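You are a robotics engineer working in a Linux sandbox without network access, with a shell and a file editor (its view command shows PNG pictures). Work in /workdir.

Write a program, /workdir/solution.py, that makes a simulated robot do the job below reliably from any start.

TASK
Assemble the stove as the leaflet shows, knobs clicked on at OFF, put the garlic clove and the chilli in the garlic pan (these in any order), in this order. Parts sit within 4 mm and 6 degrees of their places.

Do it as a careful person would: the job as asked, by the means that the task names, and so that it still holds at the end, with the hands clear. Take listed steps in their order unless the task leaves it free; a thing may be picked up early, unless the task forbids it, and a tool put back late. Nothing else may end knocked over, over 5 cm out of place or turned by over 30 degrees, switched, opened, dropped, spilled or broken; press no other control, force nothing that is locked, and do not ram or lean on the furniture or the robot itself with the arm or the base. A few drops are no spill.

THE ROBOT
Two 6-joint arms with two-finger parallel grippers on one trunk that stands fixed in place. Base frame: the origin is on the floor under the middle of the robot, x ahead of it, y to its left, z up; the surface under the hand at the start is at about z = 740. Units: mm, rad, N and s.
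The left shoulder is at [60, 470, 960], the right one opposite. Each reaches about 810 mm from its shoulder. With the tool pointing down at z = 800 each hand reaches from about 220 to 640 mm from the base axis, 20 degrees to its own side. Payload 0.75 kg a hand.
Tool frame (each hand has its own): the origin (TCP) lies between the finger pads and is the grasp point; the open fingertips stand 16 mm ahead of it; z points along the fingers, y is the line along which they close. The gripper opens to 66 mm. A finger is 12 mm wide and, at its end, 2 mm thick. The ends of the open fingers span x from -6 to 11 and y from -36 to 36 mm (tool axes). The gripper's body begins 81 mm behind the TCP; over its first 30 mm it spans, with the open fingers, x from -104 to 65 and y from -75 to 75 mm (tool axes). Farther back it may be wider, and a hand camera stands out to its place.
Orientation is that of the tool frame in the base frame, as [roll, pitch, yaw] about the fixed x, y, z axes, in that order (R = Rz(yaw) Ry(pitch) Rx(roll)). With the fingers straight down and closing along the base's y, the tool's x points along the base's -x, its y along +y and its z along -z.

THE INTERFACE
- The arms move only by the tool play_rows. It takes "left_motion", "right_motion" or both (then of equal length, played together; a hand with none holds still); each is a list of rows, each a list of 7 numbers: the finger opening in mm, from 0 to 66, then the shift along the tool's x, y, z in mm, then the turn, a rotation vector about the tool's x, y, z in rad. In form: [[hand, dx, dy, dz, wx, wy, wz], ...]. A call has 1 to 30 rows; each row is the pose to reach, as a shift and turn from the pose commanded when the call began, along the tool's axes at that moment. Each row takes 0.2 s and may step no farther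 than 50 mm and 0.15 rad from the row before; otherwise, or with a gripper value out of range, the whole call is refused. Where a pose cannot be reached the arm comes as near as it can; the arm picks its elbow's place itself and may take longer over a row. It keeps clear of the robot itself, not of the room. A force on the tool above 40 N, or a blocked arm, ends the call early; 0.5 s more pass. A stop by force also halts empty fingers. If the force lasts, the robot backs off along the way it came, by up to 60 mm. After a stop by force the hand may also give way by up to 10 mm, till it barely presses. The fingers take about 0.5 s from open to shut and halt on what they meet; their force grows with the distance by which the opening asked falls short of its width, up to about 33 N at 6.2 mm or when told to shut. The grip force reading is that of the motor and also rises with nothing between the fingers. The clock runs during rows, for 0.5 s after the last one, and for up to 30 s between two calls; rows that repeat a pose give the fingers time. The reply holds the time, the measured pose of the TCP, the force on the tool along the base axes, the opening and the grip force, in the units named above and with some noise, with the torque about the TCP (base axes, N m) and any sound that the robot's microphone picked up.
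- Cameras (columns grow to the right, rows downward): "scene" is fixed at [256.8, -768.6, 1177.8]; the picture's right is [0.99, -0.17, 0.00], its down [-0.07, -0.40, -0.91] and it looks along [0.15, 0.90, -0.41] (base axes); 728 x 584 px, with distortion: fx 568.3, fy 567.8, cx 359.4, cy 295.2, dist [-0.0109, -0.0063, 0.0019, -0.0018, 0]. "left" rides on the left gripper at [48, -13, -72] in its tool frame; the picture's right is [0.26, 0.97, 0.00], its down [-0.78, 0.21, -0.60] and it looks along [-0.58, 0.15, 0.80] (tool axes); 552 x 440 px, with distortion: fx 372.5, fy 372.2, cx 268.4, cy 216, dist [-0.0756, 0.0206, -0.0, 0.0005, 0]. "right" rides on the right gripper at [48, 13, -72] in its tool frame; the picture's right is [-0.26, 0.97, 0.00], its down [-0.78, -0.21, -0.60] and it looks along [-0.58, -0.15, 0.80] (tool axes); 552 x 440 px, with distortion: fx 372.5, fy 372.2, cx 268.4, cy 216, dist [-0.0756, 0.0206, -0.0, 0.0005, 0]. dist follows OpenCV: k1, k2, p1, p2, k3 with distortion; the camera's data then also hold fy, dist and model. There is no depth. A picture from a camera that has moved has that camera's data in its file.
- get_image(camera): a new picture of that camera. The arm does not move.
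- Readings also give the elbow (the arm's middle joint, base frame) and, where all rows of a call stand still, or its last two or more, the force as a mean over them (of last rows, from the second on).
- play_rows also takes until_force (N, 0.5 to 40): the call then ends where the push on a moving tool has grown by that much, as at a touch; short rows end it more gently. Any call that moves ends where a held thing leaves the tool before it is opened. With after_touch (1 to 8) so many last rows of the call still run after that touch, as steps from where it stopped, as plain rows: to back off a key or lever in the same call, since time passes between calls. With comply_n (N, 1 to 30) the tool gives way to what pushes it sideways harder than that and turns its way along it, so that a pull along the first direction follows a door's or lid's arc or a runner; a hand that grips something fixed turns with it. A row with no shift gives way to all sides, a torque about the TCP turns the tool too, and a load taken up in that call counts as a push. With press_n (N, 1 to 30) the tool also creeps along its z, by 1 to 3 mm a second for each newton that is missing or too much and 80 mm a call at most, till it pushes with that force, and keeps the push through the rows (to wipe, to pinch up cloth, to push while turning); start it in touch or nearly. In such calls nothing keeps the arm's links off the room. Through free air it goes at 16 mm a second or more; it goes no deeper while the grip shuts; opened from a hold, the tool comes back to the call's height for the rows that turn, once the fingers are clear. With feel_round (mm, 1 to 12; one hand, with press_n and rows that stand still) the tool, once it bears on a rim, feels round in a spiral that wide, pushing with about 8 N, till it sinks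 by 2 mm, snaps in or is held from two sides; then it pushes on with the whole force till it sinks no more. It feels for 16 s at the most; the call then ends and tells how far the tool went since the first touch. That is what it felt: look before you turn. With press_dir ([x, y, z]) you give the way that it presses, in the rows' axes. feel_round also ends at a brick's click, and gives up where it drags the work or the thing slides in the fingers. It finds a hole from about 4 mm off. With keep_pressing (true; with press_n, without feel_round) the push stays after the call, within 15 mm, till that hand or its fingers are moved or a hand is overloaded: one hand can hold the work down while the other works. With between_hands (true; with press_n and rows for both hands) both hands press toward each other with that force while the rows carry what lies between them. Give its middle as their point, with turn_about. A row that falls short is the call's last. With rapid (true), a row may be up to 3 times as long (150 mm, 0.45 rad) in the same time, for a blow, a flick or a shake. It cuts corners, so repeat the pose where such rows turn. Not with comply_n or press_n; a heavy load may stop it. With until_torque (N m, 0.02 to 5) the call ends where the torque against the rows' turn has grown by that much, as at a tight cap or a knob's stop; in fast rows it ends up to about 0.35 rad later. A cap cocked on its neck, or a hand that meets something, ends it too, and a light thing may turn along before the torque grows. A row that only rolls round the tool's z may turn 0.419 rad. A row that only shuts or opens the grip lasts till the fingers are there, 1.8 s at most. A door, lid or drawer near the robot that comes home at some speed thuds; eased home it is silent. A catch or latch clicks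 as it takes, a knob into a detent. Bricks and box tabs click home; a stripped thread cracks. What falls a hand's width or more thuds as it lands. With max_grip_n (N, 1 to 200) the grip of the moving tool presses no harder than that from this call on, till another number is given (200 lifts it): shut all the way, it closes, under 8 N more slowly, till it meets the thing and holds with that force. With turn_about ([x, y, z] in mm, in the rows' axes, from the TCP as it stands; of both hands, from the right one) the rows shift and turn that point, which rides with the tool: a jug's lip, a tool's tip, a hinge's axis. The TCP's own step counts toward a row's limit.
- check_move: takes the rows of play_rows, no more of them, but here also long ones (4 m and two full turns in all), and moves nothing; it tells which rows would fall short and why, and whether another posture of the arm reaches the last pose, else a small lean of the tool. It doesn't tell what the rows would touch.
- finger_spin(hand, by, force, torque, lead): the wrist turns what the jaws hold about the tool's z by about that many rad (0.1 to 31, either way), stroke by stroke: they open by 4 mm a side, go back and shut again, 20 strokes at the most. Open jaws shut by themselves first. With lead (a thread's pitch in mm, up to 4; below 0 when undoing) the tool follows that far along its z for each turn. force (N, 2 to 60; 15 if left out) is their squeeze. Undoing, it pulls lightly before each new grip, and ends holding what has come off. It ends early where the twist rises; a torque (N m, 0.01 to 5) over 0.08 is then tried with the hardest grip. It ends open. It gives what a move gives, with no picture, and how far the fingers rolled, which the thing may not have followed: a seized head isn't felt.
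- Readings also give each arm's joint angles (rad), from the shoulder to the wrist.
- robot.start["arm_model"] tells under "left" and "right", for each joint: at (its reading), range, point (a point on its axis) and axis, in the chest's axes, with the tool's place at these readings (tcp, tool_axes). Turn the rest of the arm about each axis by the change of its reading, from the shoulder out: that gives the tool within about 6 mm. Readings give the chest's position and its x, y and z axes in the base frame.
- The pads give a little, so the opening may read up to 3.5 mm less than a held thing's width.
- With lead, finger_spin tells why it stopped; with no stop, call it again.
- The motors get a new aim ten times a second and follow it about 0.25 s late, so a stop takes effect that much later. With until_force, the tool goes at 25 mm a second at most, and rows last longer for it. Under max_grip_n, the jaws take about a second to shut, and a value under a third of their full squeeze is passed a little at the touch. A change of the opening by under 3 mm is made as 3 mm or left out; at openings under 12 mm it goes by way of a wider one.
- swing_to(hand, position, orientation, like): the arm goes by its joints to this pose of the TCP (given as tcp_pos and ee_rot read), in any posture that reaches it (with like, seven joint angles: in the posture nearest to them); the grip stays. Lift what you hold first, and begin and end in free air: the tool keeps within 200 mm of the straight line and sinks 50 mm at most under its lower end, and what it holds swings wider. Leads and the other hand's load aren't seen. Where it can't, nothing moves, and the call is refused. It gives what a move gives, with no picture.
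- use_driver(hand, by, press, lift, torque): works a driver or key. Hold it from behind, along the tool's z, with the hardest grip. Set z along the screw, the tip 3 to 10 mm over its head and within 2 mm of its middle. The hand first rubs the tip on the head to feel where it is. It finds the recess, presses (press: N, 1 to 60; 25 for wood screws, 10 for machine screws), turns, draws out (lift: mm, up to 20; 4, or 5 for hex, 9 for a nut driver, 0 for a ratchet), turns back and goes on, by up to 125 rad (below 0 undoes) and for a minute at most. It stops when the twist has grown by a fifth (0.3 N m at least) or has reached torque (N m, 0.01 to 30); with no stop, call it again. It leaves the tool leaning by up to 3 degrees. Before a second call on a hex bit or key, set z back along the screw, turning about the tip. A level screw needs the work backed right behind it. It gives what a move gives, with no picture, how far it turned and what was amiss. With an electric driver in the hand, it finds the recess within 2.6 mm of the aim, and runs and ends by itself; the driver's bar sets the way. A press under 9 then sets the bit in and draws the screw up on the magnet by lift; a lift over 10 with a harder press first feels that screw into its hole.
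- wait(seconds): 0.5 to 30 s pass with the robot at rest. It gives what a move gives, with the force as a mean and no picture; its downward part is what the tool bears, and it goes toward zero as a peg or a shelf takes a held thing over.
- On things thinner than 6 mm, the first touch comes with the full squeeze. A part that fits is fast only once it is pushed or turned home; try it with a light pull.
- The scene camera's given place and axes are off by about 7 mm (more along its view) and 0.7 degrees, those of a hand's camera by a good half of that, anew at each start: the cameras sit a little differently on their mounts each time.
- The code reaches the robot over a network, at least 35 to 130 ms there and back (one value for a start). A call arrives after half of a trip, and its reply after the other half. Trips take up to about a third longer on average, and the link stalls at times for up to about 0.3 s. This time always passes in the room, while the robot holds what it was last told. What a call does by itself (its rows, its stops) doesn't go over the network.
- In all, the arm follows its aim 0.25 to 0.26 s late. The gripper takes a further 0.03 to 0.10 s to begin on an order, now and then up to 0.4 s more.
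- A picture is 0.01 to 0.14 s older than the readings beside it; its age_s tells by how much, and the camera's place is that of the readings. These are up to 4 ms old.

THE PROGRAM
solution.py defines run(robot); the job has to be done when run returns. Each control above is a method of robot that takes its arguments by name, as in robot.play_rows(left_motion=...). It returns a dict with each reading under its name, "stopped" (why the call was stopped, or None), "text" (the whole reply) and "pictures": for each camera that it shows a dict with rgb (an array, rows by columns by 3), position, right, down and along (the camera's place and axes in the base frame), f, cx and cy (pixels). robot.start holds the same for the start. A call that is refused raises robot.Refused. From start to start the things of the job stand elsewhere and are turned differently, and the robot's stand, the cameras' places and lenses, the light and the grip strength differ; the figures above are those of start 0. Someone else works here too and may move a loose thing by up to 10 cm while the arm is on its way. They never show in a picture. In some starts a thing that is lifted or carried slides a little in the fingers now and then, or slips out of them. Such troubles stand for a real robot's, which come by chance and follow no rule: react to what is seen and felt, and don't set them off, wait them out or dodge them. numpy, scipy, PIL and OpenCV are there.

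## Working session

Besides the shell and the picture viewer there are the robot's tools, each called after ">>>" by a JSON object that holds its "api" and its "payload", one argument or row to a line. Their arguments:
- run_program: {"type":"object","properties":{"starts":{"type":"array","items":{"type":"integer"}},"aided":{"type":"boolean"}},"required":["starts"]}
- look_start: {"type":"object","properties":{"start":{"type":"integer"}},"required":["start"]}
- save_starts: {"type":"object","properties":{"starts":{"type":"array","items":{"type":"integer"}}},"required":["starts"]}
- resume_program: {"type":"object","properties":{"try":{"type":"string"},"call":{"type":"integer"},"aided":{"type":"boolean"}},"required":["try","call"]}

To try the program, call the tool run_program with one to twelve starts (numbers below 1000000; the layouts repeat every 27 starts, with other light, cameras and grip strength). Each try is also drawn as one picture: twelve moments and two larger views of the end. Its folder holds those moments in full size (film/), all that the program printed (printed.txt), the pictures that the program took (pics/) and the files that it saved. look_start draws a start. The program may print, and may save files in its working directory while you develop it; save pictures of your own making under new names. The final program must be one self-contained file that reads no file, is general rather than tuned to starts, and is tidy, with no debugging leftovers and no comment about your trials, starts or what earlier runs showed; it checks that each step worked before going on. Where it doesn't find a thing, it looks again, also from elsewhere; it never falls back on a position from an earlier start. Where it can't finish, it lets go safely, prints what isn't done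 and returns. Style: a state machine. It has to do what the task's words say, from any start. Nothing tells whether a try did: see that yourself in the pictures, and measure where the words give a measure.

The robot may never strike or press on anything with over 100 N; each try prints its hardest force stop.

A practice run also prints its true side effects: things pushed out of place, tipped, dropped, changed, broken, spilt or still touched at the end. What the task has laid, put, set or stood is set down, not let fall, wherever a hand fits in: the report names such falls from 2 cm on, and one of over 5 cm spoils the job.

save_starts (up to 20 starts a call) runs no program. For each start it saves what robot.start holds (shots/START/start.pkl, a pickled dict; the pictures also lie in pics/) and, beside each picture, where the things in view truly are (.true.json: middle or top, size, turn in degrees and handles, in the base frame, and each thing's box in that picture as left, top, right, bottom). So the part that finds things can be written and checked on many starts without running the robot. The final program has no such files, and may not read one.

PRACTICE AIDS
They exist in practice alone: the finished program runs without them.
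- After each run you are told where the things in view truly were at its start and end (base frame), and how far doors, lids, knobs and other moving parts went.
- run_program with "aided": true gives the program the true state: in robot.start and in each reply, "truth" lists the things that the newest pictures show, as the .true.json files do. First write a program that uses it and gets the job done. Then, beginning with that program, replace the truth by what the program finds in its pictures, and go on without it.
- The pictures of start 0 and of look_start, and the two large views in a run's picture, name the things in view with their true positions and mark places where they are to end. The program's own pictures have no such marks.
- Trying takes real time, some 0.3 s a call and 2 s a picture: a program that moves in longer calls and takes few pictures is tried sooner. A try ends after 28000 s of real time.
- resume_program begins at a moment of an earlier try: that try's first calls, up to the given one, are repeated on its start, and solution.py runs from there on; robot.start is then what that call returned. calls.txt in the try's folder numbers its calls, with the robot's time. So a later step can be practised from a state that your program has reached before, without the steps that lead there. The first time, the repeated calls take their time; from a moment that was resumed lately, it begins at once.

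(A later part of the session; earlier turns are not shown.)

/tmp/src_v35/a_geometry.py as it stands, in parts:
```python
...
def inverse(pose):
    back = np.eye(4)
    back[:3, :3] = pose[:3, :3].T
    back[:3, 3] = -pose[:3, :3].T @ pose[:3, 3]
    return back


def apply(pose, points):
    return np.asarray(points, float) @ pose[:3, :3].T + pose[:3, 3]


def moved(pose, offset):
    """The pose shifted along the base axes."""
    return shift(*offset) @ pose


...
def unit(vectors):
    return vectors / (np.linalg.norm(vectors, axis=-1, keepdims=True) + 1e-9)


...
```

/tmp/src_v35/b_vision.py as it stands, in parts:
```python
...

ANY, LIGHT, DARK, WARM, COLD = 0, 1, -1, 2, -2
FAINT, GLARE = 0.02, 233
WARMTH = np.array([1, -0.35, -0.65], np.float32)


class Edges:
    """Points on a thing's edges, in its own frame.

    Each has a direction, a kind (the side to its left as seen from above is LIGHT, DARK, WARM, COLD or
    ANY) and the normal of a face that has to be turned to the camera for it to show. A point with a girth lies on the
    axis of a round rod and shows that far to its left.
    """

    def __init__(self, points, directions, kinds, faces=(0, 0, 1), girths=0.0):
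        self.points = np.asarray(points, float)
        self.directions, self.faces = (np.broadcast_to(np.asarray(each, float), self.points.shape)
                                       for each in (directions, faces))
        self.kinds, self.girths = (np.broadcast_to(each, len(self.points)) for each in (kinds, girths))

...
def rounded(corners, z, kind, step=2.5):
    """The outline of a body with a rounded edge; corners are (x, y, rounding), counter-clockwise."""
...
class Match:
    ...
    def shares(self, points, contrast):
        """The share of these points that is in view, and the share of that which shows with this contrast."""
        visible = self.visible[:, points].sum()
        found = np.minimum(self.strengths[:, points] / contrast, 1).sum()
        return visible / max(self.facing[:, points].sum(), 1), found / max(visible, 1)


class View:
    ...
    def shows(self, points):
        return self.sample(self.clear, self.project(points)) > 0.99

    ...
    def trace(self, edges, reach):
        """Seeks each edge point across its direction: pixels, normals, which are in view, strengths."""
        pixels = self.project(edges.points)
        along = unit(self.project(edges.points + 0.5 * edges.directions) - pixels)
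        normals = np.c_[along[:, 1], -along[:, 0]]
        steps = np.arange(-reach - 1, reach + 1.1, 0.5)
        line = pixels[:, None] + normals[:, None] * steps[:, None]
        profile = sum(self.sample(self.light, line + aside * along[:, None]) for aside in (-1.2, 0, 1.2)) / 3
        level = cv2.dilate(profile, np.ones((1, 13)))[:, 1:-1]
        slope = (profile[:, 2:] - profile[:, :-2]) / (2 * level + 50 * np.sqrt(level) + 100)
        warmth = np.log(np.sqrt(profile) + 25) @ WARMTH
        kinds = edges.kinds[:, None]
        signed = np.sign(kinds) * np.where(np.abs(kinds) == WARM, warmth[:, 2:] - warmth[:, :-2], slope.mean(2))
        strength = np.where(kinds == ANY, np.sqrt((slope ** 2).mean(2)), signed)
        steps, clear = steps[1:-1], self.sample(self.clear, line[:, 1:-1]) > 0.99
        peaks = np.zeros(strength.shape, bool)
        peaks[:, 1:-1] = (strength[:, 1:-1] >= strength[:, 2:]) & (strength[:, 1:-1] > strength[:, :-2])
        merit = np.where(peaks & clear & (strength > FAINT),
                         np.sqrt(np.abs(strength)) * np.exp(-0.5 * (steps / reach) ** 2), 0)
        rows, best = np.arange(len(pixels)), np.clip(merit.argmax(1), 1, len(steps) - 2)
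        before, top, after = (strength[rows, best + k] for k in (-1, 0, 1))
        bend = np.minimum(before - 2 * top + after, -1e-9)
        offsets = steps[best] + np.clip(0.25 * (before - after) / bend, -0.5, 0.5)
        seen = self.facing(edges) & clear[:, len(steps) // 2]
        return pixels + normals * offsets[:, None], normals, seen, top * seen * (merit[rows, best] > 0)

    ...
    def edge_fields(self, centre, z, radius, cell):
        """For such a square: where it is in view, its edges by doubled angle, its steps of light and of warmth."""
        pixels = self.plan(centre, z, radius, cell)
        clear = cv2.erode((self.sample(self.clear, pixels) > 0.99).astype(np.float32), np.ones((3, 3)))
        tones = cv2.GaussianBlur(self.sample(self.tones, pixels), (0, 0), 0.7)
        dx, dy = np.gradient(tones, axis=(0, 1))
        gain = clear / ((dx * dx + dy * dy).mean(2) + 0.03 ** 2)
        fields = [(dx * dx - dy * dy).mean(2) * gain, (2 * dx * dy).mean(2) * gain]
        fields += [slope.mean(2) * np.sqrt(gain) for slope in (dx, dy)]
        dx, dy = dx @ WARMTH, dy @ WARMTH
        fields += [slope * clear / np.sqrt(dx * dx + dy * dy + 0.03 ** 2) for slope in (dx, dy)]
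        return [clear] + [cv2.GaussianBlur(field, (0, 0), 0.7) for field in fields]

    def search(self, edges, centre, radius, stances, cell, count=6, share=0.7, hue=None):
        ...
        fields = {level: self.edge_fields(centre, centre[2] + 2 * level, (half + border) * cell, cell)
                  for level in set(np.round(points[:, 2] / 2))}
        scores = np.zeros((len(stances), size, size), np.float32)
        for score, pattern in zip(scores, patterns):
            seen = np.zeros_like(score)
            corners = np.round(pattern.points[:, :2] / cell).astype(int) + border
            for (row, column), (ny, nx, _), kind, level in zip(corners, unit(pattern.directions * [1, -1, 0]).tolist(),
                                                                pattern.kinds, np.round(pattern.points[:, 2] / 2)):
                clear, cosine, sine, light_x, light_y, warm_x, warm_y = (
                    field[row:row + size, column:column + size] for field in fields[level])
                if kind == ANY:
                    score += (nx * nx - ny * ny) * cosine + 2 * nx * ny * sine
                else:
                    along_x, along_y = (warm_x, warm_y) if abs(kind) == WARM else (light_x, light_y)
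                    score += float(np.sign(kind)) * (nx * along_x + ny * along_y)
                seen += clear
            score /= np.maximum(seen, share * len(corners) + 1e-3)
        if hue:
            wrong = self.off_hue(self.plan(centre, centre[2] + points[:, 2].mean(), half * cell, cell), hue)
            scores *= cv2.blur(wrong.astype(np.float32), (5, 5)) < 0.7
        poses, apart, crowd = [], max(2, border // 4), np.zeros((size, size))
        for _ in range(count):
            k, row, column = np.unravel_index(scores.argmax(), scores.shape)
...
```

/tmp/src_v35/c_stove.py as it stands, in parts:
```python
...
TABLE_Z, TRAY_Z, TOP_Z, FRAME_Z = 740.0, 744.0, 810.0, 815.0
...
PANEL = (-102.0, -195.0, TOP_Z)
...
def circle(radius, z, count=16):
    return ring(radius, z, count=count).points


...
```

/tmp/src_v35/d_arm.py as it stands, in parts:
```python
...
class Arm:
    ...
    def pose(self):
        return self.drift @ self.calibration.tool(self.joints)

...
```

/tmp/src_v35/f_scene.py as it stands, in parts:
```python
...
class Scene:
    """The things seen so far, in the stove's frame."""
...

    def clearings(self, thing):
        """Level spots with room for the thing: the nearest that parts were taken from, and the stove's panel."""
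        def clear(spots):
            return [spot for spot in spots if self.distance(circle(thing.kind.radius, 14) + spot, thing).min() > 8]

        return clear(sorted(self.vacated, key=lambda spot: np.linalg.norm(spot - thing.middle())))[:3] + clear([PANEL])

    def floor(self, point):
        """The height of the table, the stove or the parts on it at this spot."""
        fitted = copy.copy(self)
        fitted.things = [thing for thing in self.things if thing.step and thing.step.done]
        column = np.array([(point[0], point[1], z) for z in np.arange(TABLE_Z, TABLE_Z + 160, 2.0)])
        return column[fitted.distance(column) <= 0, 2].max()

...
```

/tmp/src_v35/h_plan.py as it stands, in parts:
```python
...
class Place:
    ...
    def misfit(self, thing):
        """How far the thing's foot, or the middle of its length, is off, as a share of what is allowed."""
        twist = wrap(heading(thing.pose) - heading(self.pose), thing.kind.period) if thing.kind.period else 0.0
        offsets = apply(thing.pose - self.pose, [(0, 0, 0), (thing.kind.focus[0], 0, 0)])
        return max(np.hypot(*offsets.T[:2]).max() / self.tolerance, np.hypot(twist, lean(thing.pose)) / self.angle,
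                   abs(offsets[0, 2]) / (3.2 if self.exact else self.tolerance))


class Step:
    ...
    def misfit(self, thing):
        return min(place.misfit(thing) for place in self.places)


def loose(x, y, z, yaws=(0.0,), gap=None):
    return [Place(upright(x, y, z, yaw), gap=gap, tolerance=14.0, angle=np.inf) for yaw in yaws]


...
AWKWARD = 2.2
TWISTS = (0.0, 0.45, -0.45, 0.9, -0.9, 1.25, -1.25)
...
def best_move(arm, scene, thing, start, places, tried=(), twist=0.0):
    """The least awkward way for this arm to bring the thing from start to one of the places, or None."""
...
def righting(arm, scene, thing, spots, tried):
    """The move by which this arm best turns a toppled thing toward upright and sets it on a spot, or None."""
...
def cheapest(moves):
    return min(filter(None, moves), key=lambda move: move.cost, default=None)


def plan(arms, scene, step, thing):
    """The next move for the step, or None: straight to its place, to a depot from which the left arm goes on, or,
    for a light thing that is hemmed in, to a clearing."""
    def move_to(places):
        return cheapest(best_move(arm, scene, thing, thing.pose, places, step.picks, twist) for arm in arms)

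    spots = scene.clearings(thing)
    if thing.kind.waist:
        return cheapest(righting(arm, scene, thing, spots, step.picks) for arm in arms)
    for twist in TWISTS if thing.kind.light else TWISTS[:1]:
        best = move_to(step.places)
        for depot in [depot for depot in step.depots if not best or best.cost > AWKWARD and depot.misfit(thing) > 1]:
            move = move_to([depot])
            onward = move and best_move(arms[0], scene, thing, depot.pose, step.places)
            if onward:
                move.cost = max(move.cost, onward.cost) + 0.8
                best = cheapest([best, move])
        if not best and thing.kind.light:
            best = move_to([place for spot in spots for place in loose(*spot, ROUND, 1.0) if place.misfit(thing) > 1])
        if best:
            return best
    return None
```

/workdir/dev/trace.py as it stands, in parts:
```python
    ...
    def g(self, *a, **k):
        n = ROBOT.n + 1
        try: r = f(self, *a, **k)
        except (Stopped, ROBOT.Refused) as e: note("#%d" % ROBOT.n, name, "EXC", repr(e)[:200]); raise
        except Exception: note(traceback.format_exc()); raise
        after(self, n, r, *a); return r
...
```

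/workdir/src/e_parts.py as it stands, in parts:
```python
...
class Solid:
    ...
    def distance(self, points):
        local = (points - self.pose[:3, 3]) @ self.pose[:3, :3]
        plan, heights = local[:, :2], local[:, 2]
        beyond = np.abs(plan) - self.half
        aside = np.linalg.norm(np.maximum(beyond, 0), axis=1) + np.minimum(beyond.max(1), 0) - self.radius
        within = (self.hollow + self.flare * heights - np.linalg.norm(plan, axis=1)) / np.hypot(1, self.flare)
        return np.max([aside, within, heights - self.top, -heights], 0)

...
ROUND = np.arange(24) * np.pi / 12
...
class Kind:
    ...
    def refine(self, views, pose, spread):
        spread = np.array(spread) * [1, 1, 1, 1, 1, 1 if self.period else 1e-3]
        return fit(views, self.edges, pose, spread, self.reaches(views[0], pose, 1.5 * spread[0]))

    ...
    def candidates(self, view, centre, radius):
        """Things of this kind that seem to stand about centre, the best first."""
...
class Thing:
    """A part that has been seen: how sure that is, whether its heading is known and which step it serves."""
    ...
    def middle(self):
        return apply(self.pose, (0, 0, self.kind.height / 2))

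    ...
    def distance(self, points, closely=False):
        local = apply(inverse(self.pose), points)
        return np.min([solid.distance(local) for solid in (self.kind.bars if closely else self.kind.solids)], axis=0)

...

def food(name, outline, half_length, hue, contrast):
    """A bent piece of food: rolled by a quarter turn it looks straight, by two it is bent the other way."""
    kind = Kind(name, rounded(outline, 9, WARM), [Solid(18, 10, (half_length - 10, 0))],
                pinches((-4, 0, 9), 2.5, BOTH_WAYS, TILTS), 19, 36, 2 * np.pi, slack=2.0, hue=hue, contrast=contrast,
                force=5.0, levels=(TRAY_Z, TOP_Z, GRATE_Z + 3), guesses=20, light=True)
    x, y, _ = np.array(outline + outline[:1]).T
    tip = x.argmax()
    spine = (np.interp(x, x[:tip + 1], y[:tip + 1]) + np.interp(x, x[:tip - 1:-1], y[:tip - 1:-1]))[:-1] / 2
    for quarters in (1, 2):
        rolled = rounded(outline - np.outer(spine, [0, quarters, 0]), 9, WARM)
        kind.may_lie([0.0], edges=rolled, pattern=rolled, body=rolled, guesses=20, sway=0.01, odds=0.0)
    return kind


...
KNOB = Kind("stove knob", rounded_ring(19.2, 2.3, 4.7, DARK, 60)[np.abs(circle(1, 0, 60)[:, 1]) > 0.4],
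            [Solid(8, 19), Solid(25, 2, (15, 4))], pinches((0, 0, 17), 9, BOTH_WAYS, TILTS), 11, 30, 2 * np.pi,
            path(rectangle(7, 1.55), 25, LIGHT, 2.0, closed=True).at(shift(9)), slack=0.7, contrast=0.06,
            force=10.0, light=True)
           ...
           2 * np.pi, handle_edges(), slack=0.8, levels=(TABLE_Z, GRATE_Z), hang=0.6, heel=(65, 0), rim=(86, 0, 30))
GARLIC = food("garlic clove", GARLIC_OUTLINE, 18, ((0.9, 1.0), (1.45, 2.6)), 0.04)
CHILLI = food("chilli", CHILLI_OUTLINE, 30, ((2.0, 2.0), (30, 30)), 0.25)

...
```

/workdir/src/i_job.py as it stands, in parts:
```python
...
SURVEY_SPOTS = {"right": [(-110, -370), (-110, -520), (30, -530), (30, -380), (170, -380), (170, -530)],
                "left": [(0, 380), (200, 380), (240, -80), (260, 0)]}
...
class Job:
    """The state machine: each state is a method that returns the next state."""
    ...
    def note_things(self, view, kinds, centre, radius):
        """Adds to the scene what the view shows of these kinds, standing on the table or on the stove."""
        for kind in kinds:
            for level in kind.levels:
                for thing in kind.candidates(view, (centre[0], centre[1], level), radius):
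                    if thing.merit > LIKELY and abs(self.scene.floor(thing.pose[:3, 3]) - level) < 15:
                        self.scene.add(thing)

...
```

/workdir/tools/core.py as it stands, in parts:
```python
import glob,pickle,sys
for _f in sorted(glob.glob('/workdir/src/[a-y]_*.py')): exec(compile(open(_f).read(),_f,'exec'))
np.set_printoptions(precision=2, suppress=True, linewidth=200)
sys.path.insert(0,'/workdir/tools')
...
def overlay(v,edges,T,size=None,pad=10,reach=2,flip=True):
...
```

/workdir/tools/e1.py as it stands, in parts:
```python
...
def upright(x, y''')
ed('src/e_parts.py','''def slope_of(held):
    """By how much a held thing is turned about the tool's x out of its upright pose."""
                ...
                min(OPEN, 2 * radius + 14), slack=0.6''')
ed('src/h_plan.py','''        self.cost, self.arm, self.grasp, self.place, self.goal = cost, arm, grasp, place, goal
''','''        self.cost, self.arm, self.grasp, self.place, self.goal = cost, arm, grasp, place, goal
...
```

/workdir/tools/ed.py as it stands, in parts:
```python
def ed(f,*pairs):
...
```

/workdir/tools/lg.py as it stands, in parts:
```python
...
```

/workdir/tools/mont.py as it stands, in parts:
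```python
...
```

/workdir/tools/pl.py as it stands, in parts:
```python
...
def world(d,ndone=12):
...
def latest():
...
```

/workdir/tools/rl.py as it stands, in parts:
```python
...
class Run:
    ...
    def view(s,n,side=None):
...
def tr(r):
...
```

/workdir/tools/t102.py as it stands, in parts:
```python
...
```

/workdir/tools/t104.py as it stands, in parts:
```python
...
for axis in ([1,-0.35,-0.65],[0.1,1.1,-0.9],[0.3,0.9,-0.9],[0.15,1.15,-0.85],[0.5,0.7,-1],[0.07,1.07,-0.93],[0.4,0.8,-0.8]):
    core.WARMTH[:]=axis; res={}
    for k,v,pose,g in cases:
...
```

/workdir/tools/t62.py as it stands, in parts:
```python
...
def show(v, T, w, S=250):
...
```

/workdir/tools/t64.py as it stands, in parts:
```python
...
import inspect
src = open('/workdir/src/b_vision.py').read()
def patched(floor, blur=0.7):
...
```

```bash
cd /workdir/tools; export OMP_NUM_THREADS=1; cat > e2.py <<'E'
from ed import ed
ed('src/b_vision.py','''ANY, LIGHT, DARK, WARM, COLD = 0, 1, -1, 2, -2
''','''ANY, LIGHT, DARK, WARM, COLD, CREAM = 0, 1, -1, 2, -2, 3
''','''WARMTH = np.array([1, -0.35, -0.65], np.float32)
''','''WARMTH, CREAMINESS = TINTS = np.array([[1, -0.35, -0.65], [0.35, 0.9, -0.85]], np.float32)
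''','''is LIGHT, DARK, WARM, COLD or
    ANY) and the normal of a face that has to be turned to the camera for it to show. A point with a girth lies on the
    axis of a round rod and shows that far to its left.''','''is LIGHT, DARK, WARM, COLD, CREAM or
    ANY) and the normal of a face that has to be turned to the camera for it to show. A point with a girth lies on the
    axis of a round rod and shows that far to its left.''','''        warmth = np.log(np.sqrt(profile) + 25) @ WARMTH
        kinds = edges.kinds[:, None]
        signed = np.sign(kinds) * np.where(np.abs(kinds) == WARM, warmth[:, 2:] - warmth[:, :-2], slope.mean(2))
''','''        kinds = edges.kinds[:, None]
        tint = np.einsum("psc,pc->ps", np.log(np.sqrt(profile) + 25), np.where(kinds == CREAM, CREAMINESS, WARMTH))
        signed = np.sign(kinds) * np.where(np.abs(kinds) >= WARM, tint[:, 2:] - tint[:, :-2], slope.mean(2))
''','''its steps of light and of warmth."""''','''its steps of light and of each tint."""''',
'''        dx, dy = dx @ WARMTH, dy @ WARMTH
        fields += [slope * clear / np.sqrt(dx * dx + dy * dy + 0.03 ** 2) for slope in (dx, dy)]
''','''        for slopes in ((dx @ tint, dy @ tint) for tint in TINTS):
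            fields += [slope * clear / np.hypot(np.hypot(*slopes), 0.03) for slope in slopes]
''','''                clear, cosine, sine, light_x, light_y, warm_x, warm_y = (
                    field[row:row + size, column:column + size] for field in fields[level])
''','''                clear, cosine, sine, *steps = (field[row:row + size, column:column + size] for field in fields[level])
''','''                    along_x, along_y = (warm_x, warm_y) if abs(kind) == WARM else (light_x, light_y)
''','''                    along_x, along_y = steps[2 * abs(kind) - 2:2 * abs(kind)]
''')
ed('src/e_parts.py','def food(name, outline, half_length, hue, contrast):','def food(name, outline, half_length, tint, hue, contrast):',
'rounded(outline, 9, WARM)','rounded(outline, 9, tint)','[0, quarters, 0]), 9, WARM)','[0, quarters, 0]), 9, tint)',
'GARLIC_OUTLINE, 18, ','GARLIC_OUTLINE, 18, CREAM, ','CHILLI_OUTLINE, 30, ','CHILLI_OUTLINE, 30, WARM, ')
E
python e2.py; cat > t105.py <<'E'
from rl import *
import core
for d in sorted(glob.glob('/workdir/runs/03[45]_start*'))[int(sys.argv[1])::2]:
    r=Run(d.split('/')[-1][1:3]+'_'+d.split('start')[1]); g=[p for k,p,y in tr(r) if k=='garlic clove'][0]
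    ks=[k for k,s in sorted(r.views) if s=='right']; cnt={}
    for v in r.log:
        if v['t']=='view' and v['side']=='right': cnt[v['n']]=cnt.get(v['n'],0)+1
    ks=[k for k in ks if cnt[k]==1 and k>0][:6]
    out=[]
    for axis in ([1,-0.35,-0.65],[0.35,0.9,-0.85]):
        core.CREAMINESS[:]=axis; job=Job.__new__(Job); job.scene=Scene()
        for k,spot in zip(ks,SURVEY_SPOTS['right']): job.note_things(r.view(k,'right'),[GARLIC],spot,190)
        T=[t for t in job.scene.things if np.linalg.norm(t.middle()-g)<12]
        out.append(([round(float(t.merit),2) for t in T],[(round(float(t.merit),2),*t.middle().round().astype(int).tolist()) for t in sorted(job.scene.things,key=Thing.rank)[::-1] if t not in T]))
    print(r.start,out[0],'\n   ',out[1],flush=True)
E
(python t105.py 0 > /tmp/a.txt & python t105.py 1 > /tmp/b.txt; wait); cat /tmp/a.txt /tmp/b.txt | cut -c1-190; python t102.py | tail -9
```

```text
140 ([], []) 
    ([], [(0.64, 224, -507, 753)])
142 ([], [(0.62, -221, -328, 753)]) 
    ([], [])
144 ([], [(0.61, 220, -404, 753)]) 
    ([], [(0.61, 218, -405, 753)])
146 ([], [(0.77, 271, -455, 753), (0.61, -243, -286, 753)]) 
    ([], [(0.66, -218, -383, 753), (0.64, 204, -573, 753)])
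148 ([], []) 
    ([], [])
150 ([], [(0.72, 247, -520, 753), (0.67, 220, -611, 753)]) 
    ([], [(0.64, 220, -609, 753)])
135 ([], []) 
    ([], [(0.68, -220, -376, 753), (0.67, -224, -473, 753), (0.62, 262, -504, 753)])
137 ([], [(0.7, 265, -501, 753), (0.61, -188, -435, 753)]) 
    ([], [(0.66, 205, -426, 753)])
139 ([], [(0.62, 238, -460, 753)]) 
    ([], [(0.74, 224, -485, 753), (0.67, 230, -463, 753)])
157 ([], []) 
    ([], [(0.71, -223, -472, 753), (0.61, -214, -373, 753)])
159 ([], [(0.67, 283, -509, 753)]) 
    ([], [(0.61, 267, -497, 753), (0.61, 228, -415, 753)])
172 ([], []) 
    ([], [(0.68, 242, -456, 753), (0.65, 230, -481, 753)])
141 ([], []) 
    ([], [])
143 ([], [(0.64, 260, -507, 752)]) 
    ([], [(0.7, -216, -375, 753)])
145 ([], [(0.73, 237, -474, 753)]) 
    ([], [(0.71, 246, -478, 753), (0.66, 230, -470, 753)])
147 ([], []) 
    ([], [])
149 ([], []) 
    ([], [(0.71, -218, -482, 753), (0.64, -207, -379, 753), (0.64, 186, -599, 753), (0.61, -221, -403, 753)])
151 ([], []) 
    ([], [])
136 ([], []) 
    ([], [(0.78, -205, -355, 753), (0.67, 260, -381, 753), (0.64, 314, -452, 753)])
138 ([], []) 
    ([], [(0.67, 260, -498, 753), (0.6, 276, -511, 753)])
153 ([], []) 
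    ([], [])
158 ([], [(0.66, 209, -539, 753), (0.63, 333, -243, 753)]) 
    ([], [])
171 ([], [(0.78, 215, -508, 753)]) 
    ([], [(0.65, 216, -509, 753)])
177 ([], []) 
    ([], [(0.64, 256, -518, 753)])
0 0.84 [-133.84 -172.38  823.9 ] -163.0
0 0.85 [-133.88 -172.42  824.06] -163.0
0 0.7 [-128.26 -172.52  819.04] 10.0
1 0.96 [-129.8  -172.16  818.67] 11.0
1 0.95 [-129.75 -172.12  818.8 ] 10.0
1 0.95 [-129.77 -172.16  818.61] 11.0
2 0.85 [-130.45 -171.08  823.35] 12.0
2 0.85 [-129.86 -171.18  819.37] 12.0
2 0.83 [-130.43 -171.07  823.29] 12.0
```

```bash
cd /workdir/tools; export OMP_NUM_THREADS=1; cat > t105.py <<'E'
from rl import *
import core
for d in sorted(glob.glob('/workdir/runs/03[45]_start*'))[int(sys.argv[1])::2]:
    r=Run(d.split('/')[-1][1:3]+'_'+d.split('start')[1]); g=[p for k,p,y in tr(r) if k=='garlic clove'][0]
    vs=[]
    for spot in SURVEY_SPOTS['right']:
        def off(k):
            p=apply(inverse(r.views[(k,'right')]['pose']),(*spot,TRAY_Z)); return np.hypot(p[0]/p[2],p[1]/p[2]+0.2)
        k=min((k for k,s in r.views if s=='right' and 0<k<80),key=off)
        if off(k)<0.15: vs.append((r.view(k,'right'),spot))
    out=[]
    for axis in ([1,-0.35,-0.65],[0.35,0.9,-0.85]):
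        core.CREAMINESS[:]=axis; job=Job.__new__(Job); job.scene=Scene()
        for v,spot in vs: job.note_things(v,[GARLIC],spot,190)
        T=[t for t in job.scene.things if np.linalg.norm(t.middle()-g)<12]
        out.append(([round(float(t.merit),2) for t in T],[(round(float(t.merit),2),*t.middle().round().astype(int).tolist()) for t in sorted(job.scene.things,key=Thing.rank)[::-1] if t not in T]))
    print(r.start,len(vs),out[0][0],len(out[0][1]),out[0][1][:1],'|',out[1][0],len(out[1][1]),out[1][1][:3],flush=True)
E
(python t105.py 0 > /tmp/a.txt & python t105.py 1 > /tmp/b.txt; wait); cat /tmp/a.txt /tmp/b.txt | cut -c1-190
```

```text
140 6 [] 0 [] | [] 1 [(0.64, 224, -507, 753)]
142 6 [] 1 [(0.62, -221, -328, 753)] | [] 0 []
144 6 [] 1 [(0.61, 220, -404, 753)] | [] 1 [(0.61, 218, -405, 753)]
146 6 [] 2 [(0.77, 271, -455, 753)] | [] 2 [(0.66, -218, -383, 753), (0.64, 204, -573, 753)]
148 6 [] 0 [] | [] 0 []
150 6 [] 2 [(0.72, 247, -520, 753)] | [] 1 [(0.64, 220, -609, 753)]
135 6 [] 0 [] | [] 3 [(0.68, -220, -376, 753), (0.67, -224, -473, 753), (0.62, 262, -504, 753)]
137 6 [] 2 [(0.7, 265, -501, 753)] | [] 1 [(0.66, 205, -426, 753)]
139 6 [] 1 [(0.62, 238, -460, 753)] | [] 2 [(0.74, 224, -485, 753), (0.67, 230, -463, 753)]
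157 6 [] 0 [] | [] 2 [(0.71, -223, -472, 753), (0.61, -214, -373, 753)]
159 6 [] 1 [(0.67, 283, -509, 753)] | [] 2 [(0.61, 267, -497, 753), (0.61, 228, -415, 753)]
172 6 [] 0 [] | [] 2 [(0.68, 242, -456, 753), (0.65, 230, -481, 753)]
141 6 [] 0 [] | [] 0 []
143 6 [] 1 [(0.64, 260, -507, 752)] | [] 1 [(0.7, -216, -375, 753)]
145 6 [] 1 [(0.73, 237, -474, 753)] | [] 2 [(0.71, 246, -478, 753), (0.66, 230, -470, 753)]
147 6 [] 0 [] | [] 0 []
149 6 [] 0 [] | [] 4 [(0.71, -218, -482, 753), (0.64, -207, -379, 753), (0.64, 186, -599, 753)]
151 6 [] 0 [] | [] 0 []
136 6 [] 0 [] | [] 3 [(0.78, -205, -355, 753), (0.67, 260, -381, 753), (0.64, 314, -452, 753)]
138 6 [] 0 [] | [] 2 [(0.67, 260, -498, 753), (0.6, 276, -511, 753)]
153 6 [] 0 [] | [] 0 []
158 6 [] 2 [(0.66, 209, -539, 753)] | [] 0 []
171 6 [] 1 [(0.78, 215, -508, 753)] | [] 1 [(0.65, 216, -509, 753)]
177 6 [] 0 [] | [] 1 [(0.64, 256, -518, 753)]
```

```bash
cd /workdir/tools; export OMP_NUM_THREADS=1; cat > t106.py <<'E'
from rl import *
import core
r=Run('35_172'); g=[p for k,p,y in tr(r) if k=='garlic clove'][0]; print(g)
for spot in SURVEY_SPOTS['right']:
    def off(k):
        p=apply(inverse(r.views[(k,'right')]['pose']),(*spot,TRAY_Z)); return np.hypot(p[0]/p[2],p[1]/p[2]+0.2)
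    k=min((k for k,s in r.views if s=='right' and 0<k<80),key=off); v=r.view(k,'right')
    print(k,v.shows(g[None]),[(round(float(t.merit),2),t.middle().round()) for t in GARLIC.candidates(v,(*spot,TRAY_Z),190)[:2]],[(round(float(t.merit),2),t.middle().round()) for t in CHILLI.candidates(v,(*spot,TRAY_Z),190)[:1]])
print(Scene().floor(g))
E
python t106.py
```

```text
[  56.2  -469.09  753.  ]
58 [ True] [(1.0, array([  53., -469.,  753.])), (1.0, array([  54., -469.,  753.]))] [(0.0, array([-146., -189.,  753.]))]
60 [ True] [(1.0, array([  53., -469.,  753.])), (1.0, array([  53., -469.,  752.]))] [(0.44, array([ -13., -486.,  753.]))]
62 [ True] [(1.0, array([  53., -470.,  753.])), (0.83, array([ -19., -475.,  753.]))] [(1.0, array([ 137., -469.,  754.]))]
64 [ True] [(1.0, array([  53., -470.,  753.])), (0.73, array([  37., -536.,  753.]))] [(0.2, array([  63., -473.,  753.]))]
66 [False] [(0.68, array([ 242., -456.,  753.])), (0.67, array([ 233., -460.,  753.]))] [(1.0, array([ 138., -469.,  753.]))]
68 [False] [(0.56, array([  62., -378.,  753.])), (0.54, array([ 201., -408.,  753.]))] [(1.0, array([ 138., -470.,  753.]))]
868.0
```

```bash
cd /workdir/tools; export OMP_NUM_THREADS=1; sed -i 's/job.scene=Scene()/job.scene=Scene(); job.scene.to_base=r.S/' t105.py; (python t105.py 0 > /tmp/a.txt & python t105.py 1 > /tmp/b.txt; wait); cat /tmp/a.txt /tmp/b.txt | cut -c1-190
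```

```text
140 6 [1.0] 4 [(0.7, 23, -539, 753)] | [1.0] 8 [(0.84, -137, -471, 753), (0.8, -37, -496, 753), (0.67, 24, -539, 753)]
142 6 [1.0] 3 [(0.81, 63, -482, 753)] | [1.0] 8 [(0.9, -48, -549, 753), (0.81, 63, -482, 753), (0.73, -39, -330, 753)]
144 6 [1.0] 6 [(0.66, 12, -534, 753)] | [1.0] 8 [(0.7, -132, -255, 753), (0.68, -45, -456, 753), (0.68, -44, -489, 753)]
146 6 [1.0] 6 [(0.82, -88, -382, 753)] | [1.0] 9 [(0.69, 69, -253, 753), (0.69, -100, -377, 753), (0.67, 13, -473, 753)]
148 6 [1.0] 7 [(0.75, 125, -425, 753)] | [1.0] 5 [(0.89, -123, -481, 753), (0.67, -113, -414, 753), (0.64, 138, -622, 753)]
150 6 [1.0] 8 [(0.72, -21, -447, 753)] | [1.0] 5 [(0.93, -113, -499, 753), (0.65, 120, -404, 753), (0.64, 220, -609, 753)]
135 6 [1.0] 4 [(0.71, -4, -463, 753)] | [1.0] 7 [(0.94, -105, -474, 753), (0.7, -1, -464, 753), (0.7, -93, -398, 753)]
137 6 [1.0] 6 [(0.74, -68, -394, 753)] | [1.0] 6 [(0.77, -77, -329, 753), (0.76, -68, -394, 753), (0.7, -1, -474, 753)]
139 6 [1.0] 7 [(0.72, 39, -525, 753)] | [1.0] 11 [(0.74, 224, -485, 753), (0.74, 27, -257, 753), (0.73, -31, -455, 753)]
157 6 [1.0] 8 [(0.71, 133, -568, 753)] | [1.0] 7 [(0.71, -223, -472, 753), (0.69, -103, -413, 753), (0.67, 7, -505, 753)]
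159 6 [1.0] 7 [(0.69, 125, -602, 753)] | [1.0] 13 [(0.83, -64, -491, 753), (0.74, -62, -547, 753), (0.7, -73, -338, 753)]
172 6 [1.0] 6 [(0.83, 35, -534, 753)] | [1.0] 10 [(0.83, -19, -475, 753), (0.74, -108, -397, 753), (0.73, 37, -536, 753)]
141 6 [1.0] 5 [(0.7, -93, -410, 753)] | [1.0] 7 [(0.71, 60, -380, 753), (0.7, -93, -413, 753), (0.65, 42, -410, 753)]
143 6 [1.0] 4 [(0.64, -7, -457, 753)] | [1.0] 9 [(0.7, -216, -375, 753), (0.69, -68, -255, 753), (0.68, 145, -376, 753)]
145 6 [1.0] 7 [(0.76, -108, -400, 753)] | [1.0] 8 [(0.76, -109, -400, 753), (0.71, 246, -478, 753), (0.69, -35, -460, 753)]
147 6 [1.0] 6 [(0.72, 97, -523, 753)] | [1.0] 11 [(0.84, -63, -522, 753), (0.71, 34, -448, 753), (0.68, 85, -255, 753)]
149 6 [1.0] 4 [(0.71, 80, -554, 753)] | [1.0] 7 [(0.7, -56, -399, 753), (0.64, -70, -383, 753), (0.64, 25, -484, 753)]
151 6 [1.0] 5 [(0.72, 32, -526, 753)] | [1.0] 7 [(0.7, -38, -455, 753), (0.67, -12, -483, 753), (0.64, 32, -527, 753)]
136 6 [1.0] 5 [(0.7, 122, -522, 753)] | [1.0] 10 [(0.69, 45, -256, 753), (0.67, 260, -381, 753), (0.66, 74, -480, 753)]
138 6 [1.0] 4 [(0.69, 18, -471, 753)] | [1.0] 11 [(0.83, -81, -487, 753), (0.76, -91, -332, 753), (0.69, 29, -500, 753)]
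153 6 [1.0] 3 [(0.64, -44, -463, 753)] | [1.0] 3 [(0.68, -38, -498, 753), (0.63, -39, -462, 753), (0.63, 24, -534, 753)]
158 6 [1.0] 5 [(0.72, -54, -472, 753)] | [1.0] 5 [(0.67, -43, -471, 753), (0.66, 48, -412, 753), (0.64, -136, -409, 753)]
171 6 [1.0] 6 [(0.78, 215, -508, 753)] | [1.0] 7 [(0.68, -36, -490, 753), (0.66, -130, -255, 753), (0.65, 216, -509, 753)]
177 6 [1.0] 4 [(0.69, 62, -569, 753)] | [1.0] 2 [(0.64, 256, -518, 753), (0.6, -105, -331, 753)]
```

```bash
cd /workdir/tools; export OMP_NUM_THREADS=1; cat > t107.py <<'E'
from rl import *
ims=[]
for st,p in (('34_140',(-137,-471)),('34_142',(-48,-549)),('34_148',(-123,-481)),('34_150',(-113,-499)),('35_135',(-105,-474)),('35_159',(-64,-491)),('34_147',(-63,-522)),('35_138',(-81,-487))):
    r=Run(st); best=None
    for spot in SURVEY_SPOTS['right']:
        def off(k):
            q=apply(inverse(r.views[(k,'right')]['pose']),(*spot,TRAY_Z)); return np.hypot(q[0]/q[2],q[1]/q[2]+0.2)
        k=min((k for k,s in r.views if s=='right' and 0<k<80),key=off); v=r.view(k,'right')
        for t in GARLIC.candidates(v,(*p,TRAY_Z),10)[:1]:
            if not best or t.merit>best[0].merit: best=(t,v)
    t,v=best; m=GARLIC.refine([v],t.pose,(1,1,1,.01,.01,.05))
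    print(st,round(t.merit,2),[round(m.shares(slice(None),c)[1],2) for c in (0.04,0.07,0.1,0.15)])
    ims.append(overlay(v,GARLIC.edges,t.pose,300,25))
cv2.imwrite('../view/t107.png',np.vstack([np.hstack(ims[i:i+4]) for i in (0,4)]))
E
python t107.py; sed -e 's/^for axis in .*/for c in (0.04,0.07,0.1,0.15):/' -e 's/core.WARMTH\[:\]=axis; res={}/res={}; axis=c; [setattr(g,"contrast",c) for g in GARLIC.guises]/' t104.py > t104b.py; python t104b.py
```

```text
34_140 0.84 [np.float64(0.84), np.float64(0.84), np.float64(0.81), np.float64(0.66)]
34_142 0.9 [np.float64(0.9), np.float64(0.88), np.float64(0.84), np.float64(0.68)]
34_148 0.89 [np.float64(0.89), np.float64(0.86), np.float64(0.8), np.float64(0.57)]
34_150 0.89 [np.float64(0.89), np.float64(0.86), np.float64(0.8), np.float64(0.59)]
35_135 0.92 [np.float64(0.94), np.float64(0.9), np.float64(0.85), np.float64(0.71)]
35_159 0.84 [np.float64(0.83), np.float64(0.81), np.float64(0.74), np.float64(0.59)]
34_147 0.84 [np.float64(0.95), np.float64(0.95), np.float64(0.91), np.float64(0.72)]
35_138 0.85 [np.float64(0.85), np.float64(0.8), np.float64(0.75), np.float64(0.59)]
0.04 {0: (6, 0.92, 0.95), 74: (14, 0.96, 1.0), 75: (3, 1.0, 1.0), 81: (11, 0.8, 0.99), 85: (22, 0.89, 1.0)}
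0.07 {0: (6, 0.64, 0.73), 74: (14, 0.81, 0.99), 75: (3, 1.0, 1.0), 81: (11, 0.6, 0.75), 85: (22, 0.82, 0.98)}
0.1 {0: (6, 0.45, 0.52), 74: (14, 0.61, 0.9), 75: (3, 0.94, 0.99), 81: (11, 0.43, 0.55), 85: (22, 0.59, 0.84)}
0.15 {0: (6, 0.3, 0.34), 74: (14, 0.41, 0.64), 75: (3, 0.67, 0.88), 81: (11, 0.28, 0.38), 85: (22, 0.39, 0.57)}
```

View /workdir/view/t107.png

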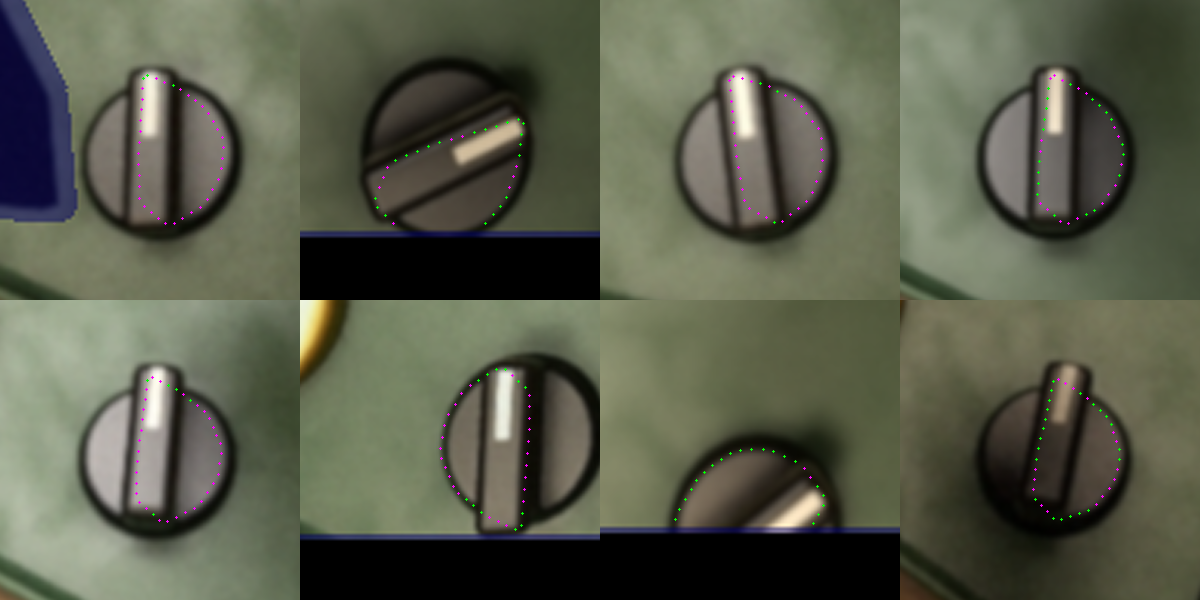

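```bash
cd /workdir/tools; export OMP_NUM_THREADS=1; cat > e3.py <<'E'
from ed import ed
ed('src/e_parts.py','rounded(outline, 9, tint)','rounded(outline, 9, WARM)','for quarters in (1, 2):','for quarters in range(3):',
'''    """A bent piece of food: rolled by a quarter turn it looks straight, by two it is bent the other way."""
''','''    """A bent piece of food: rolled by a quarter turn it looks straight, and by two it is bent the other way.

    The tint sets it off from any ground that it may fall on, wood included.
    """
''')
ed('src/f_scene.py','''    def clearings(self, thing):
        """Level spots with room for the thing: the nearest that parts were taken from, and the stove's panel."""
        def clear(spots):
            return [spot for spot in spots if self.distance(circle(thing.kind.radius, 14) + spot, thing).min() > 8]

        return clear(sorted(self.vacated, key=lambda spot: np.linalg.norm(spot - thing.middle())))[:3] + clear([PANEL])
''','''    def clearings(self, thing):
        """Level spots with room for the thing: the stove's panel, then those that parts were taken from."""
        spots = [PANEL] + sorted(self.vacated, key=lambda spot: np.linalg.norm(spot - thing.middle()))
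        return [spot for spot in spots if self.distance(circle(thing.kind.radius, 14) + spot, thing).min() > 8]
''')
ed('src/h_plan.py','''    """The next move for the step, or None: straight to its place, to a depot from which the left arm goes on, or,
    for a light thing that is hemmed in, to a clearing."""
    def move_to(places):
        return cheapest(best_move(arm, scene, thing, thing.pose, places, step.picks, twist) for arm in arms)

    spots = scene.clearings(thing)
    if thing.kind.waist:
        return cheapest(righting(arm, scene, thing, spots, step.picks) for arm in arms)
    for twist in TWISTS if thing.kind.light else TWISTS[:1]:
        best = move_to(step.places)
        for depot in [depot for depot in step.depots if not best or best.cost > AWKWARD and depot.misfit(thing) > 1]:
            move = move_to([depot])
            onward = move and best_move(arms[0], scene, thing, depot.pose, step.places)
            if onward:
                move.cost = max(move.cost, onward.cost) + 0.8
                best = cheapest([best, move])
        if not best and thing.kind.light:
            best = move_to([place for spot in spots for place in loose(*spot, ROUND, 1.0) if place.misfit(thing) > 1])
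        if best:
            return best
    return None
''','''    """The next move for the step, or None: straight to its place, to a depot or clearing from which the left arm
    goes on, or, for a light thing that is hemmed in, to any clearing."""
    def move_to(places):
        return cheapest(best_move(arm, scene, thing, thing.pose, places, step.picks, twist) for arm in arms)

    def by_way_of(depot):
        move = move_to([depot])
        onward = move and best_move(arms[0], scene, thing, depot.pose, step.places)
        if onward:
            move.cost = max(move.cost, onward.cost) + 0.8
        return onward and move

    kind, spots = thing.kind, scene.clearings(thing)
    if kind.waist:
        return cheapest(righting(arm, scene, thing, spots[:4], step.picks) for arm in arms)
    yaws = ROUND[::2] if kind.period else [0.0]
    clearings = [place for spot in spots for place in loose(*spot, yaws, 1.0 if kind.light else None)
                 if place.misfit(thing) > 1 and kind.radius < 35]
    for twist in TWISTS if kind.light else TWISTS[:1]:
        best = move_to(step.places)
        for depots, bound in ((step.depots, AWKWARD), (clearings, 1.5 * AWKWARD)):
            if not best or best.cost > bound:
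                best = cheapest([best] + [by_way_of(depot) for depot in depots if not best or depot.misfit(thing) > 1])
        best = best or kind.light and move_to(clearings)
        if best:
            return best
    return None
''')
E
python e3.py; cat > t108.py <<'E'
from pl import *
import time
for lay_,d in sorted(latest().items())[int(sys.argv[1])::2]:
    w=world(d)
    if not w: print(lay_,'no cal'); continue
    arms,sc,steps,L,b=w; s=f'{lay_} {b[:2]}'
    for k,step in zip(('garlic clove','chilli'),steps[12:]):
        th=L[k]; s+=f' | {k[:3]}'; sc.vacated.append(th.pose[:3,3]); t=time.time()
        for _ in range(5):
            m=plan(arms,sc,step,th)
            if not m: s+=' NONE'; break
            s+=f' {m.arm.side[0]}{m.cost:.1f}'+('T' if m.twist else ''); th.pose=m.goal.copy()
            if m.place in step.places: break
            s+=str(m.goal[:2,3].round().astype(int))
        s+=f' {time.time()-t:.0f}s'
    print(s,flush=True)
E
(python t108.py 0 > /tmp/a.txt 2>&1 & python t108.py 1 > /tmp/b.txt 2>&1; wait); sort -n /tmp/a.txt /tmp/b.txt | cut -c1-190
```

```text
0 [429. 287.] | gar r2.8[-120 -185] l1.5 11s | chi r2.8[-120 -185] l2.0 4s
1 [411. 182.] | gar r1.9[-120 -185] l1.1 16s | chi r2.1 0s
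2 [367. 240.] | gar r1.9[-120 -185] l1.1 15s | chi r2.0[-120 -185] l1.1 8s
3 [397. 248.] | gar r2.0[-120 -185] l1.1 14s | chi r2.1[-120 -185] l1.1 9s
4 [463. 279.] | gar r2.8[-120 -185] l2.0 10s | chi r2.8[-120 -185] l2.0 5s
5 [450. 289.] | gar r2.8[-120 -185] l2.0 11s | chi r2.8[-120 -185] l2.0 5s
6 [385. 251.] | gar r2.0[-120 -185] l1.1 16s | chi r2.0[-120 -185] l1.1 9s
7 [411. 294.] | gar r3.0[-120 -185] l1.9 8s | chi r3.0[-120 -185] l1.9 3s
8 [415. 281.] | gar r2.6[-120 -185] l1.5 8s | chi r2.6[-120 -185] l1.5 3s
9 [443. 282.] | gar r2.6[-120 -185] l1.5 12s | chi r2.6[-120 -185] l1.5 5s
10 [408. 325.] | gar r2.2[-118 -387] l1.4 15s | chi r2.2[-118 -387] l1.4 9s
11 [429. 275.] | gar r2.6[-120 -185] l1.5 11s | chi r2.6[-120 -185] l1.5 5s
12 [359. 227.] | gar r1.9[-120 -185] l1.1 14s | chi r2.0[-120 -185] l1.1 9s
13 [434. 195.] | gar r2.0[-120 -185] l1.2 17s | chi r2.0[-120 -185] l1.2 5s
14 [409. 279.] | gar r2.8[-120 -185] l1.5 9s | chi r2.9[-120 -185] l1.5 4s
15 [460. 276.] | gar r2.9[-120 -185] l2.0 11s | chi r2.8[-120 -185] l2.0 5s
16 [409. 231.] | gar r1.9[-120 -185] l1.1 20s | chi r2.0[-120 -185] l1.1 10s
17 [442. 302.] | gar r3.0[-120 -185] l1.9 11s | chi r2.9[-120 -185] l1.9 3s
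18 [373. 140.] | gar r1.4 0s | chi r1.4 0s
19 [432. 283.] | gar r2.6[-120 -185] l1.5 10s | chi r2.6[-120 -185] l1.5 4s
20 [404. 174.] | gar r2.0 0s | chi r2.1 0s
21 [407. 200.] | gar r1.9[-120 -185] l1.1 18s | chi r2.0[-120 -185] l1.1 9s
22 [411. 298.] | gar r2.6[-120 -185] l1.5 11s | chi r2.7[-120 -185] l1.5 4s
23 [437. 345.] | gar r2.2[-132 -397] l1.4 25s | chi r3.3[-120 -185] l2.0 4s
24 [362. 301.] | gar r2.7[  53 -375] l1.9 21s | chi r2.7[  53 -375] l1.9 13s
```

```bash
cd /workdir/tools; export OMP_NUM_THREADS=1; grep -h -B0 "EXAMINE.*-> g" ../runs/03[1-5]_start*/out.txt | grep -v "mid(5[23] -47[01] 753)" | cut -c1-130 | head -60
```

```text
  #138 EXAMINE g0 0.90 mid(107 -417 757) lean 0 -> g0 0.98 mid(108 -417 757) lean 0 T(111 -418 757|0 -99)
--
  #171 EXAMINE g0 0.91 mid(127 -383 756) lean 0 -> g0 0.91 mid(128 -383 757) lean 0 T(126 -383 757|0 -89)
--
  #762 EXAMINE g0 0.97 mid(-117 -180 819) lean 0 -> g0 0.96 mid(-117 -180 816) lean 0 T(-116 -178 817|36 17)
--
  #100 EXAMINE g1 1.00 mid(-23 -412 763) lean 8 -> g1 0.94 mid(-22 -411 763) lean 8 T(-20 -411 764|8 -94)
--
  #161 EXAMINE g0 0.92 mid(123 -347 757) lean 0 -> g0 0.97 mid(122 -347 759) lean 1 T(124 -346 757|0 -89)
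--
  #281 EXAMINE g2 0.90? mid(-18 -404 755) lean 170 -> g0 0.92 mid(-18 -402 750) lean 0 T(-21 -402 749|0 -97)
--
  #742 EXAMINE g0 0.98 mid(-120 -186 819) lean 0 -> g0 0.97 mid(-120 -185 820) lean 0 T(-120 -185 818|0 -13)
--
  #247 EXAMINE g0 0.85 mid(-101 -193 831) lean 0 -> g0 0.92 mid(-101 -193 832) lean 0 T(-101 -194 832|0 -48)
--
  #557 EXAMINE g0 0.96 mid(252 -30 770) lean 0 -> g0 0.93 mid(253 -31 770) lean 0 T(253 -30 744| -90)
--
  #536 EXAMINE g1 0.84 mid(33 -144 812) lean 11 -> g1 0.89 mid(33 -143 814) lean 10 T(32 -144 813|10 -98)
--
  #435 EXAMINE g0 0.91 mid(-21 -505 757) lean 0 -> g0 0.99 mid(-21 -505 759) lean 0 T(-25 -505 756|0 -138)
--
  #399 EXAMINE g0 0.87 mid(-28 383 760) lean 0 -> g0 0.83 mid(-28 383 760) lean 0 T(-27 383 761|0 -90)
--
  #419 EXAMINE g0 0.84 mid(-29 386 760) lean 0 -> g0 0.82 mid(-29 386 760) lean 0 T(-28 386 761|0 -90)
--
  #203 EXAMINE g0 0.98 mid(228 -447 766) lean 0 -> g0 0.91 mid(227 -447 767) lean 0 T(226 -448 766|0 -90)
--
  #593 EXAMINE g0 1.00 mid(193 -524 753) lean 0 -> g0 1.00 mid(193 -524 759) lean 0 T(196 -523 753|0 -24)
--
  #205 EXAMINE g0 0.86 mid(249 -415 766) lean 0 -> g0 0.88 mid(249 -415 766) lean 0 T(246 -418 766|0 -94)
--
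  #681 EXAMINE g0 0.95 mid(-121 -181 819) lean 0 -> g0 0.94 mid(-120 -181 816) lean 0 T(-118 -180 817|36 20)
--
  #170 EXAMINE g0 0.94 mid(132 -386 757) lean 0 -> g0 0.94 mid(131 -387 758) lean 0 T(129 -387 757|0 -99)
--
  #641 EXAMINE g0 0.91 mid(266 -7 771) lean 0 -> g0 0.91 mid(267 -7 771) lean 0 T(266 -8 744| -84)
--
  #634 EXAMINE g0 1.00 mid(-119 -184 819) lean 0 -> g0 0.98 mid(-119 -184 821) lean 0 T(-117 -184 818|0 16)
--
  #629 EXAMINE g0 0.92? mid(246 31 771) lean 0 -> g0 0.90 mid(246 31 771) lean 1 T(246 33 744| -89)
--
  #411 EXAMINE g0 0.98 mid(-104 -413 757) lean 0 -> g0 0.99 mid(-105 -413 760) lean 0 T(-108 -414 756|0 -82)
--
  #121 EXAMINE g1 0.99 mid(35 146 816) lean 9 -> g1 0.93 mid(35 146 814) lean 12 T(36 145 813|12 -49)
--
  #407 EXAMINE g0 0.96 mid(-35 -482 757) lean 0 -> g0 0.96 mid(-35 -483 762) lean 0 T(-35 -482 756|0 -67)
--
  #429 EXAMINE g0 0.98 mid(44 -529 757) lean 0 -> g0 0.99 mid(44 -529 760) lean 0 T(46 -529 756|0 -107)
--
  #298 EXAMINE g2 1.00? mid(-20 -429 754) lean 154 -> g0 0.93 mid(-19 -429 753) lean 0 T(-17 -430 749|0 -97)
--
  #354 EXAMINE g0 0.83 mid(-77 398 760) lean 0 -> g0 0.81 mid(-77 398 760) lean 0 T(-80 398 761|0 -92)
--
  #214 EXAMINE g0 0.87 mid(219 -453 766) lean 0 -> g0 0.87 mid(219 -453 766) lean 0 T(221 -454 766|0 -92)
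--
  #103 EXAMINE g1 0.95 mid(-41 -207 828) lean 11 -> g0 0.85 mid(-39 -205 828) lean 2 T(-38 -207 828|6 -95)
--
  #311 EXAMINE g2 1.00? mid(-109 -361 760) lean 134 -> g0 0.99 mid(-107 -365 752) lean 0 T(-106 -365 749|0 -84)
--
```

```bash
cd /workdir/tools; export OMP_NUM_THREADS=1; cat > t109.py <<'E'
from rl import *
for name,n,kind,c in (('35_172',832,CHILLI,(53,-470,744)),('35_135',407,KNOB,(-35,-482,744)),('35_136',429,KNOB,(44,-529,744))):
    r=Run(name); ks=[k for k,s in sorted(r.views) if k>=n][:3]; vs=[r.view(k) for k in ks]
    print(name,ks,[np.round(v.pose[:3,3]-c) for v in vs])
    v=vs[0]; g=kind.candidates(v,c,25)[0]; ray=unit(g.pose[:3,3]-v.pose[:3,3])
    print([(int(d),round(float(m.found),2),round(float(m.pose[2,3]),1)) for d in np.arange(-24,25,8) for m in [kind.refine(vs,moved(g.pose,d*ray),(2,2,2,.01,.01,.1))]])
E
python t109.py
```

```text
35_172 [833, 835, 838] [array([-33.,   1., 212.]), array([-11., -29., 211.]), array([-16.,  27., 211.])]
[(-24, 1.0, 750.5), (-16, 1.0, 748.3), (-8, 1.0, 746.9), (0, 1.0, 745.7), (8, 1.0, 744.5), (16, 1.0, 743.0), (24, 0.62, 725.6)]
35_135 [408, 410, 413] [array([-31.,   5., 207.]), array([-20., -26., 210.]), array([-13.,  29., 209.])]
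[(-24, 0.38, 760.1), (-16, 0.85, 750.8), (-8, 0.91, 749.2), (0, 0.92, 748.4), (8, 0.9, 747.6), (16, 0.34, 731.2), (24, 0.27, 720.8)]
35_136 [430, 432, 435] [array([-31.,  11., 209.]), array([-25., -22., 208.]), array([ -6.,  31., 209.])]
[(-24, 0.82, 750.5), (-16, 0.93, 748.3), (-8, 0.95, 747.0), (0, 0.95, 746.2), (8, 0.93, 745.6), (16, 0.34, 728.9), (24, 0.3, 720.8)]
```

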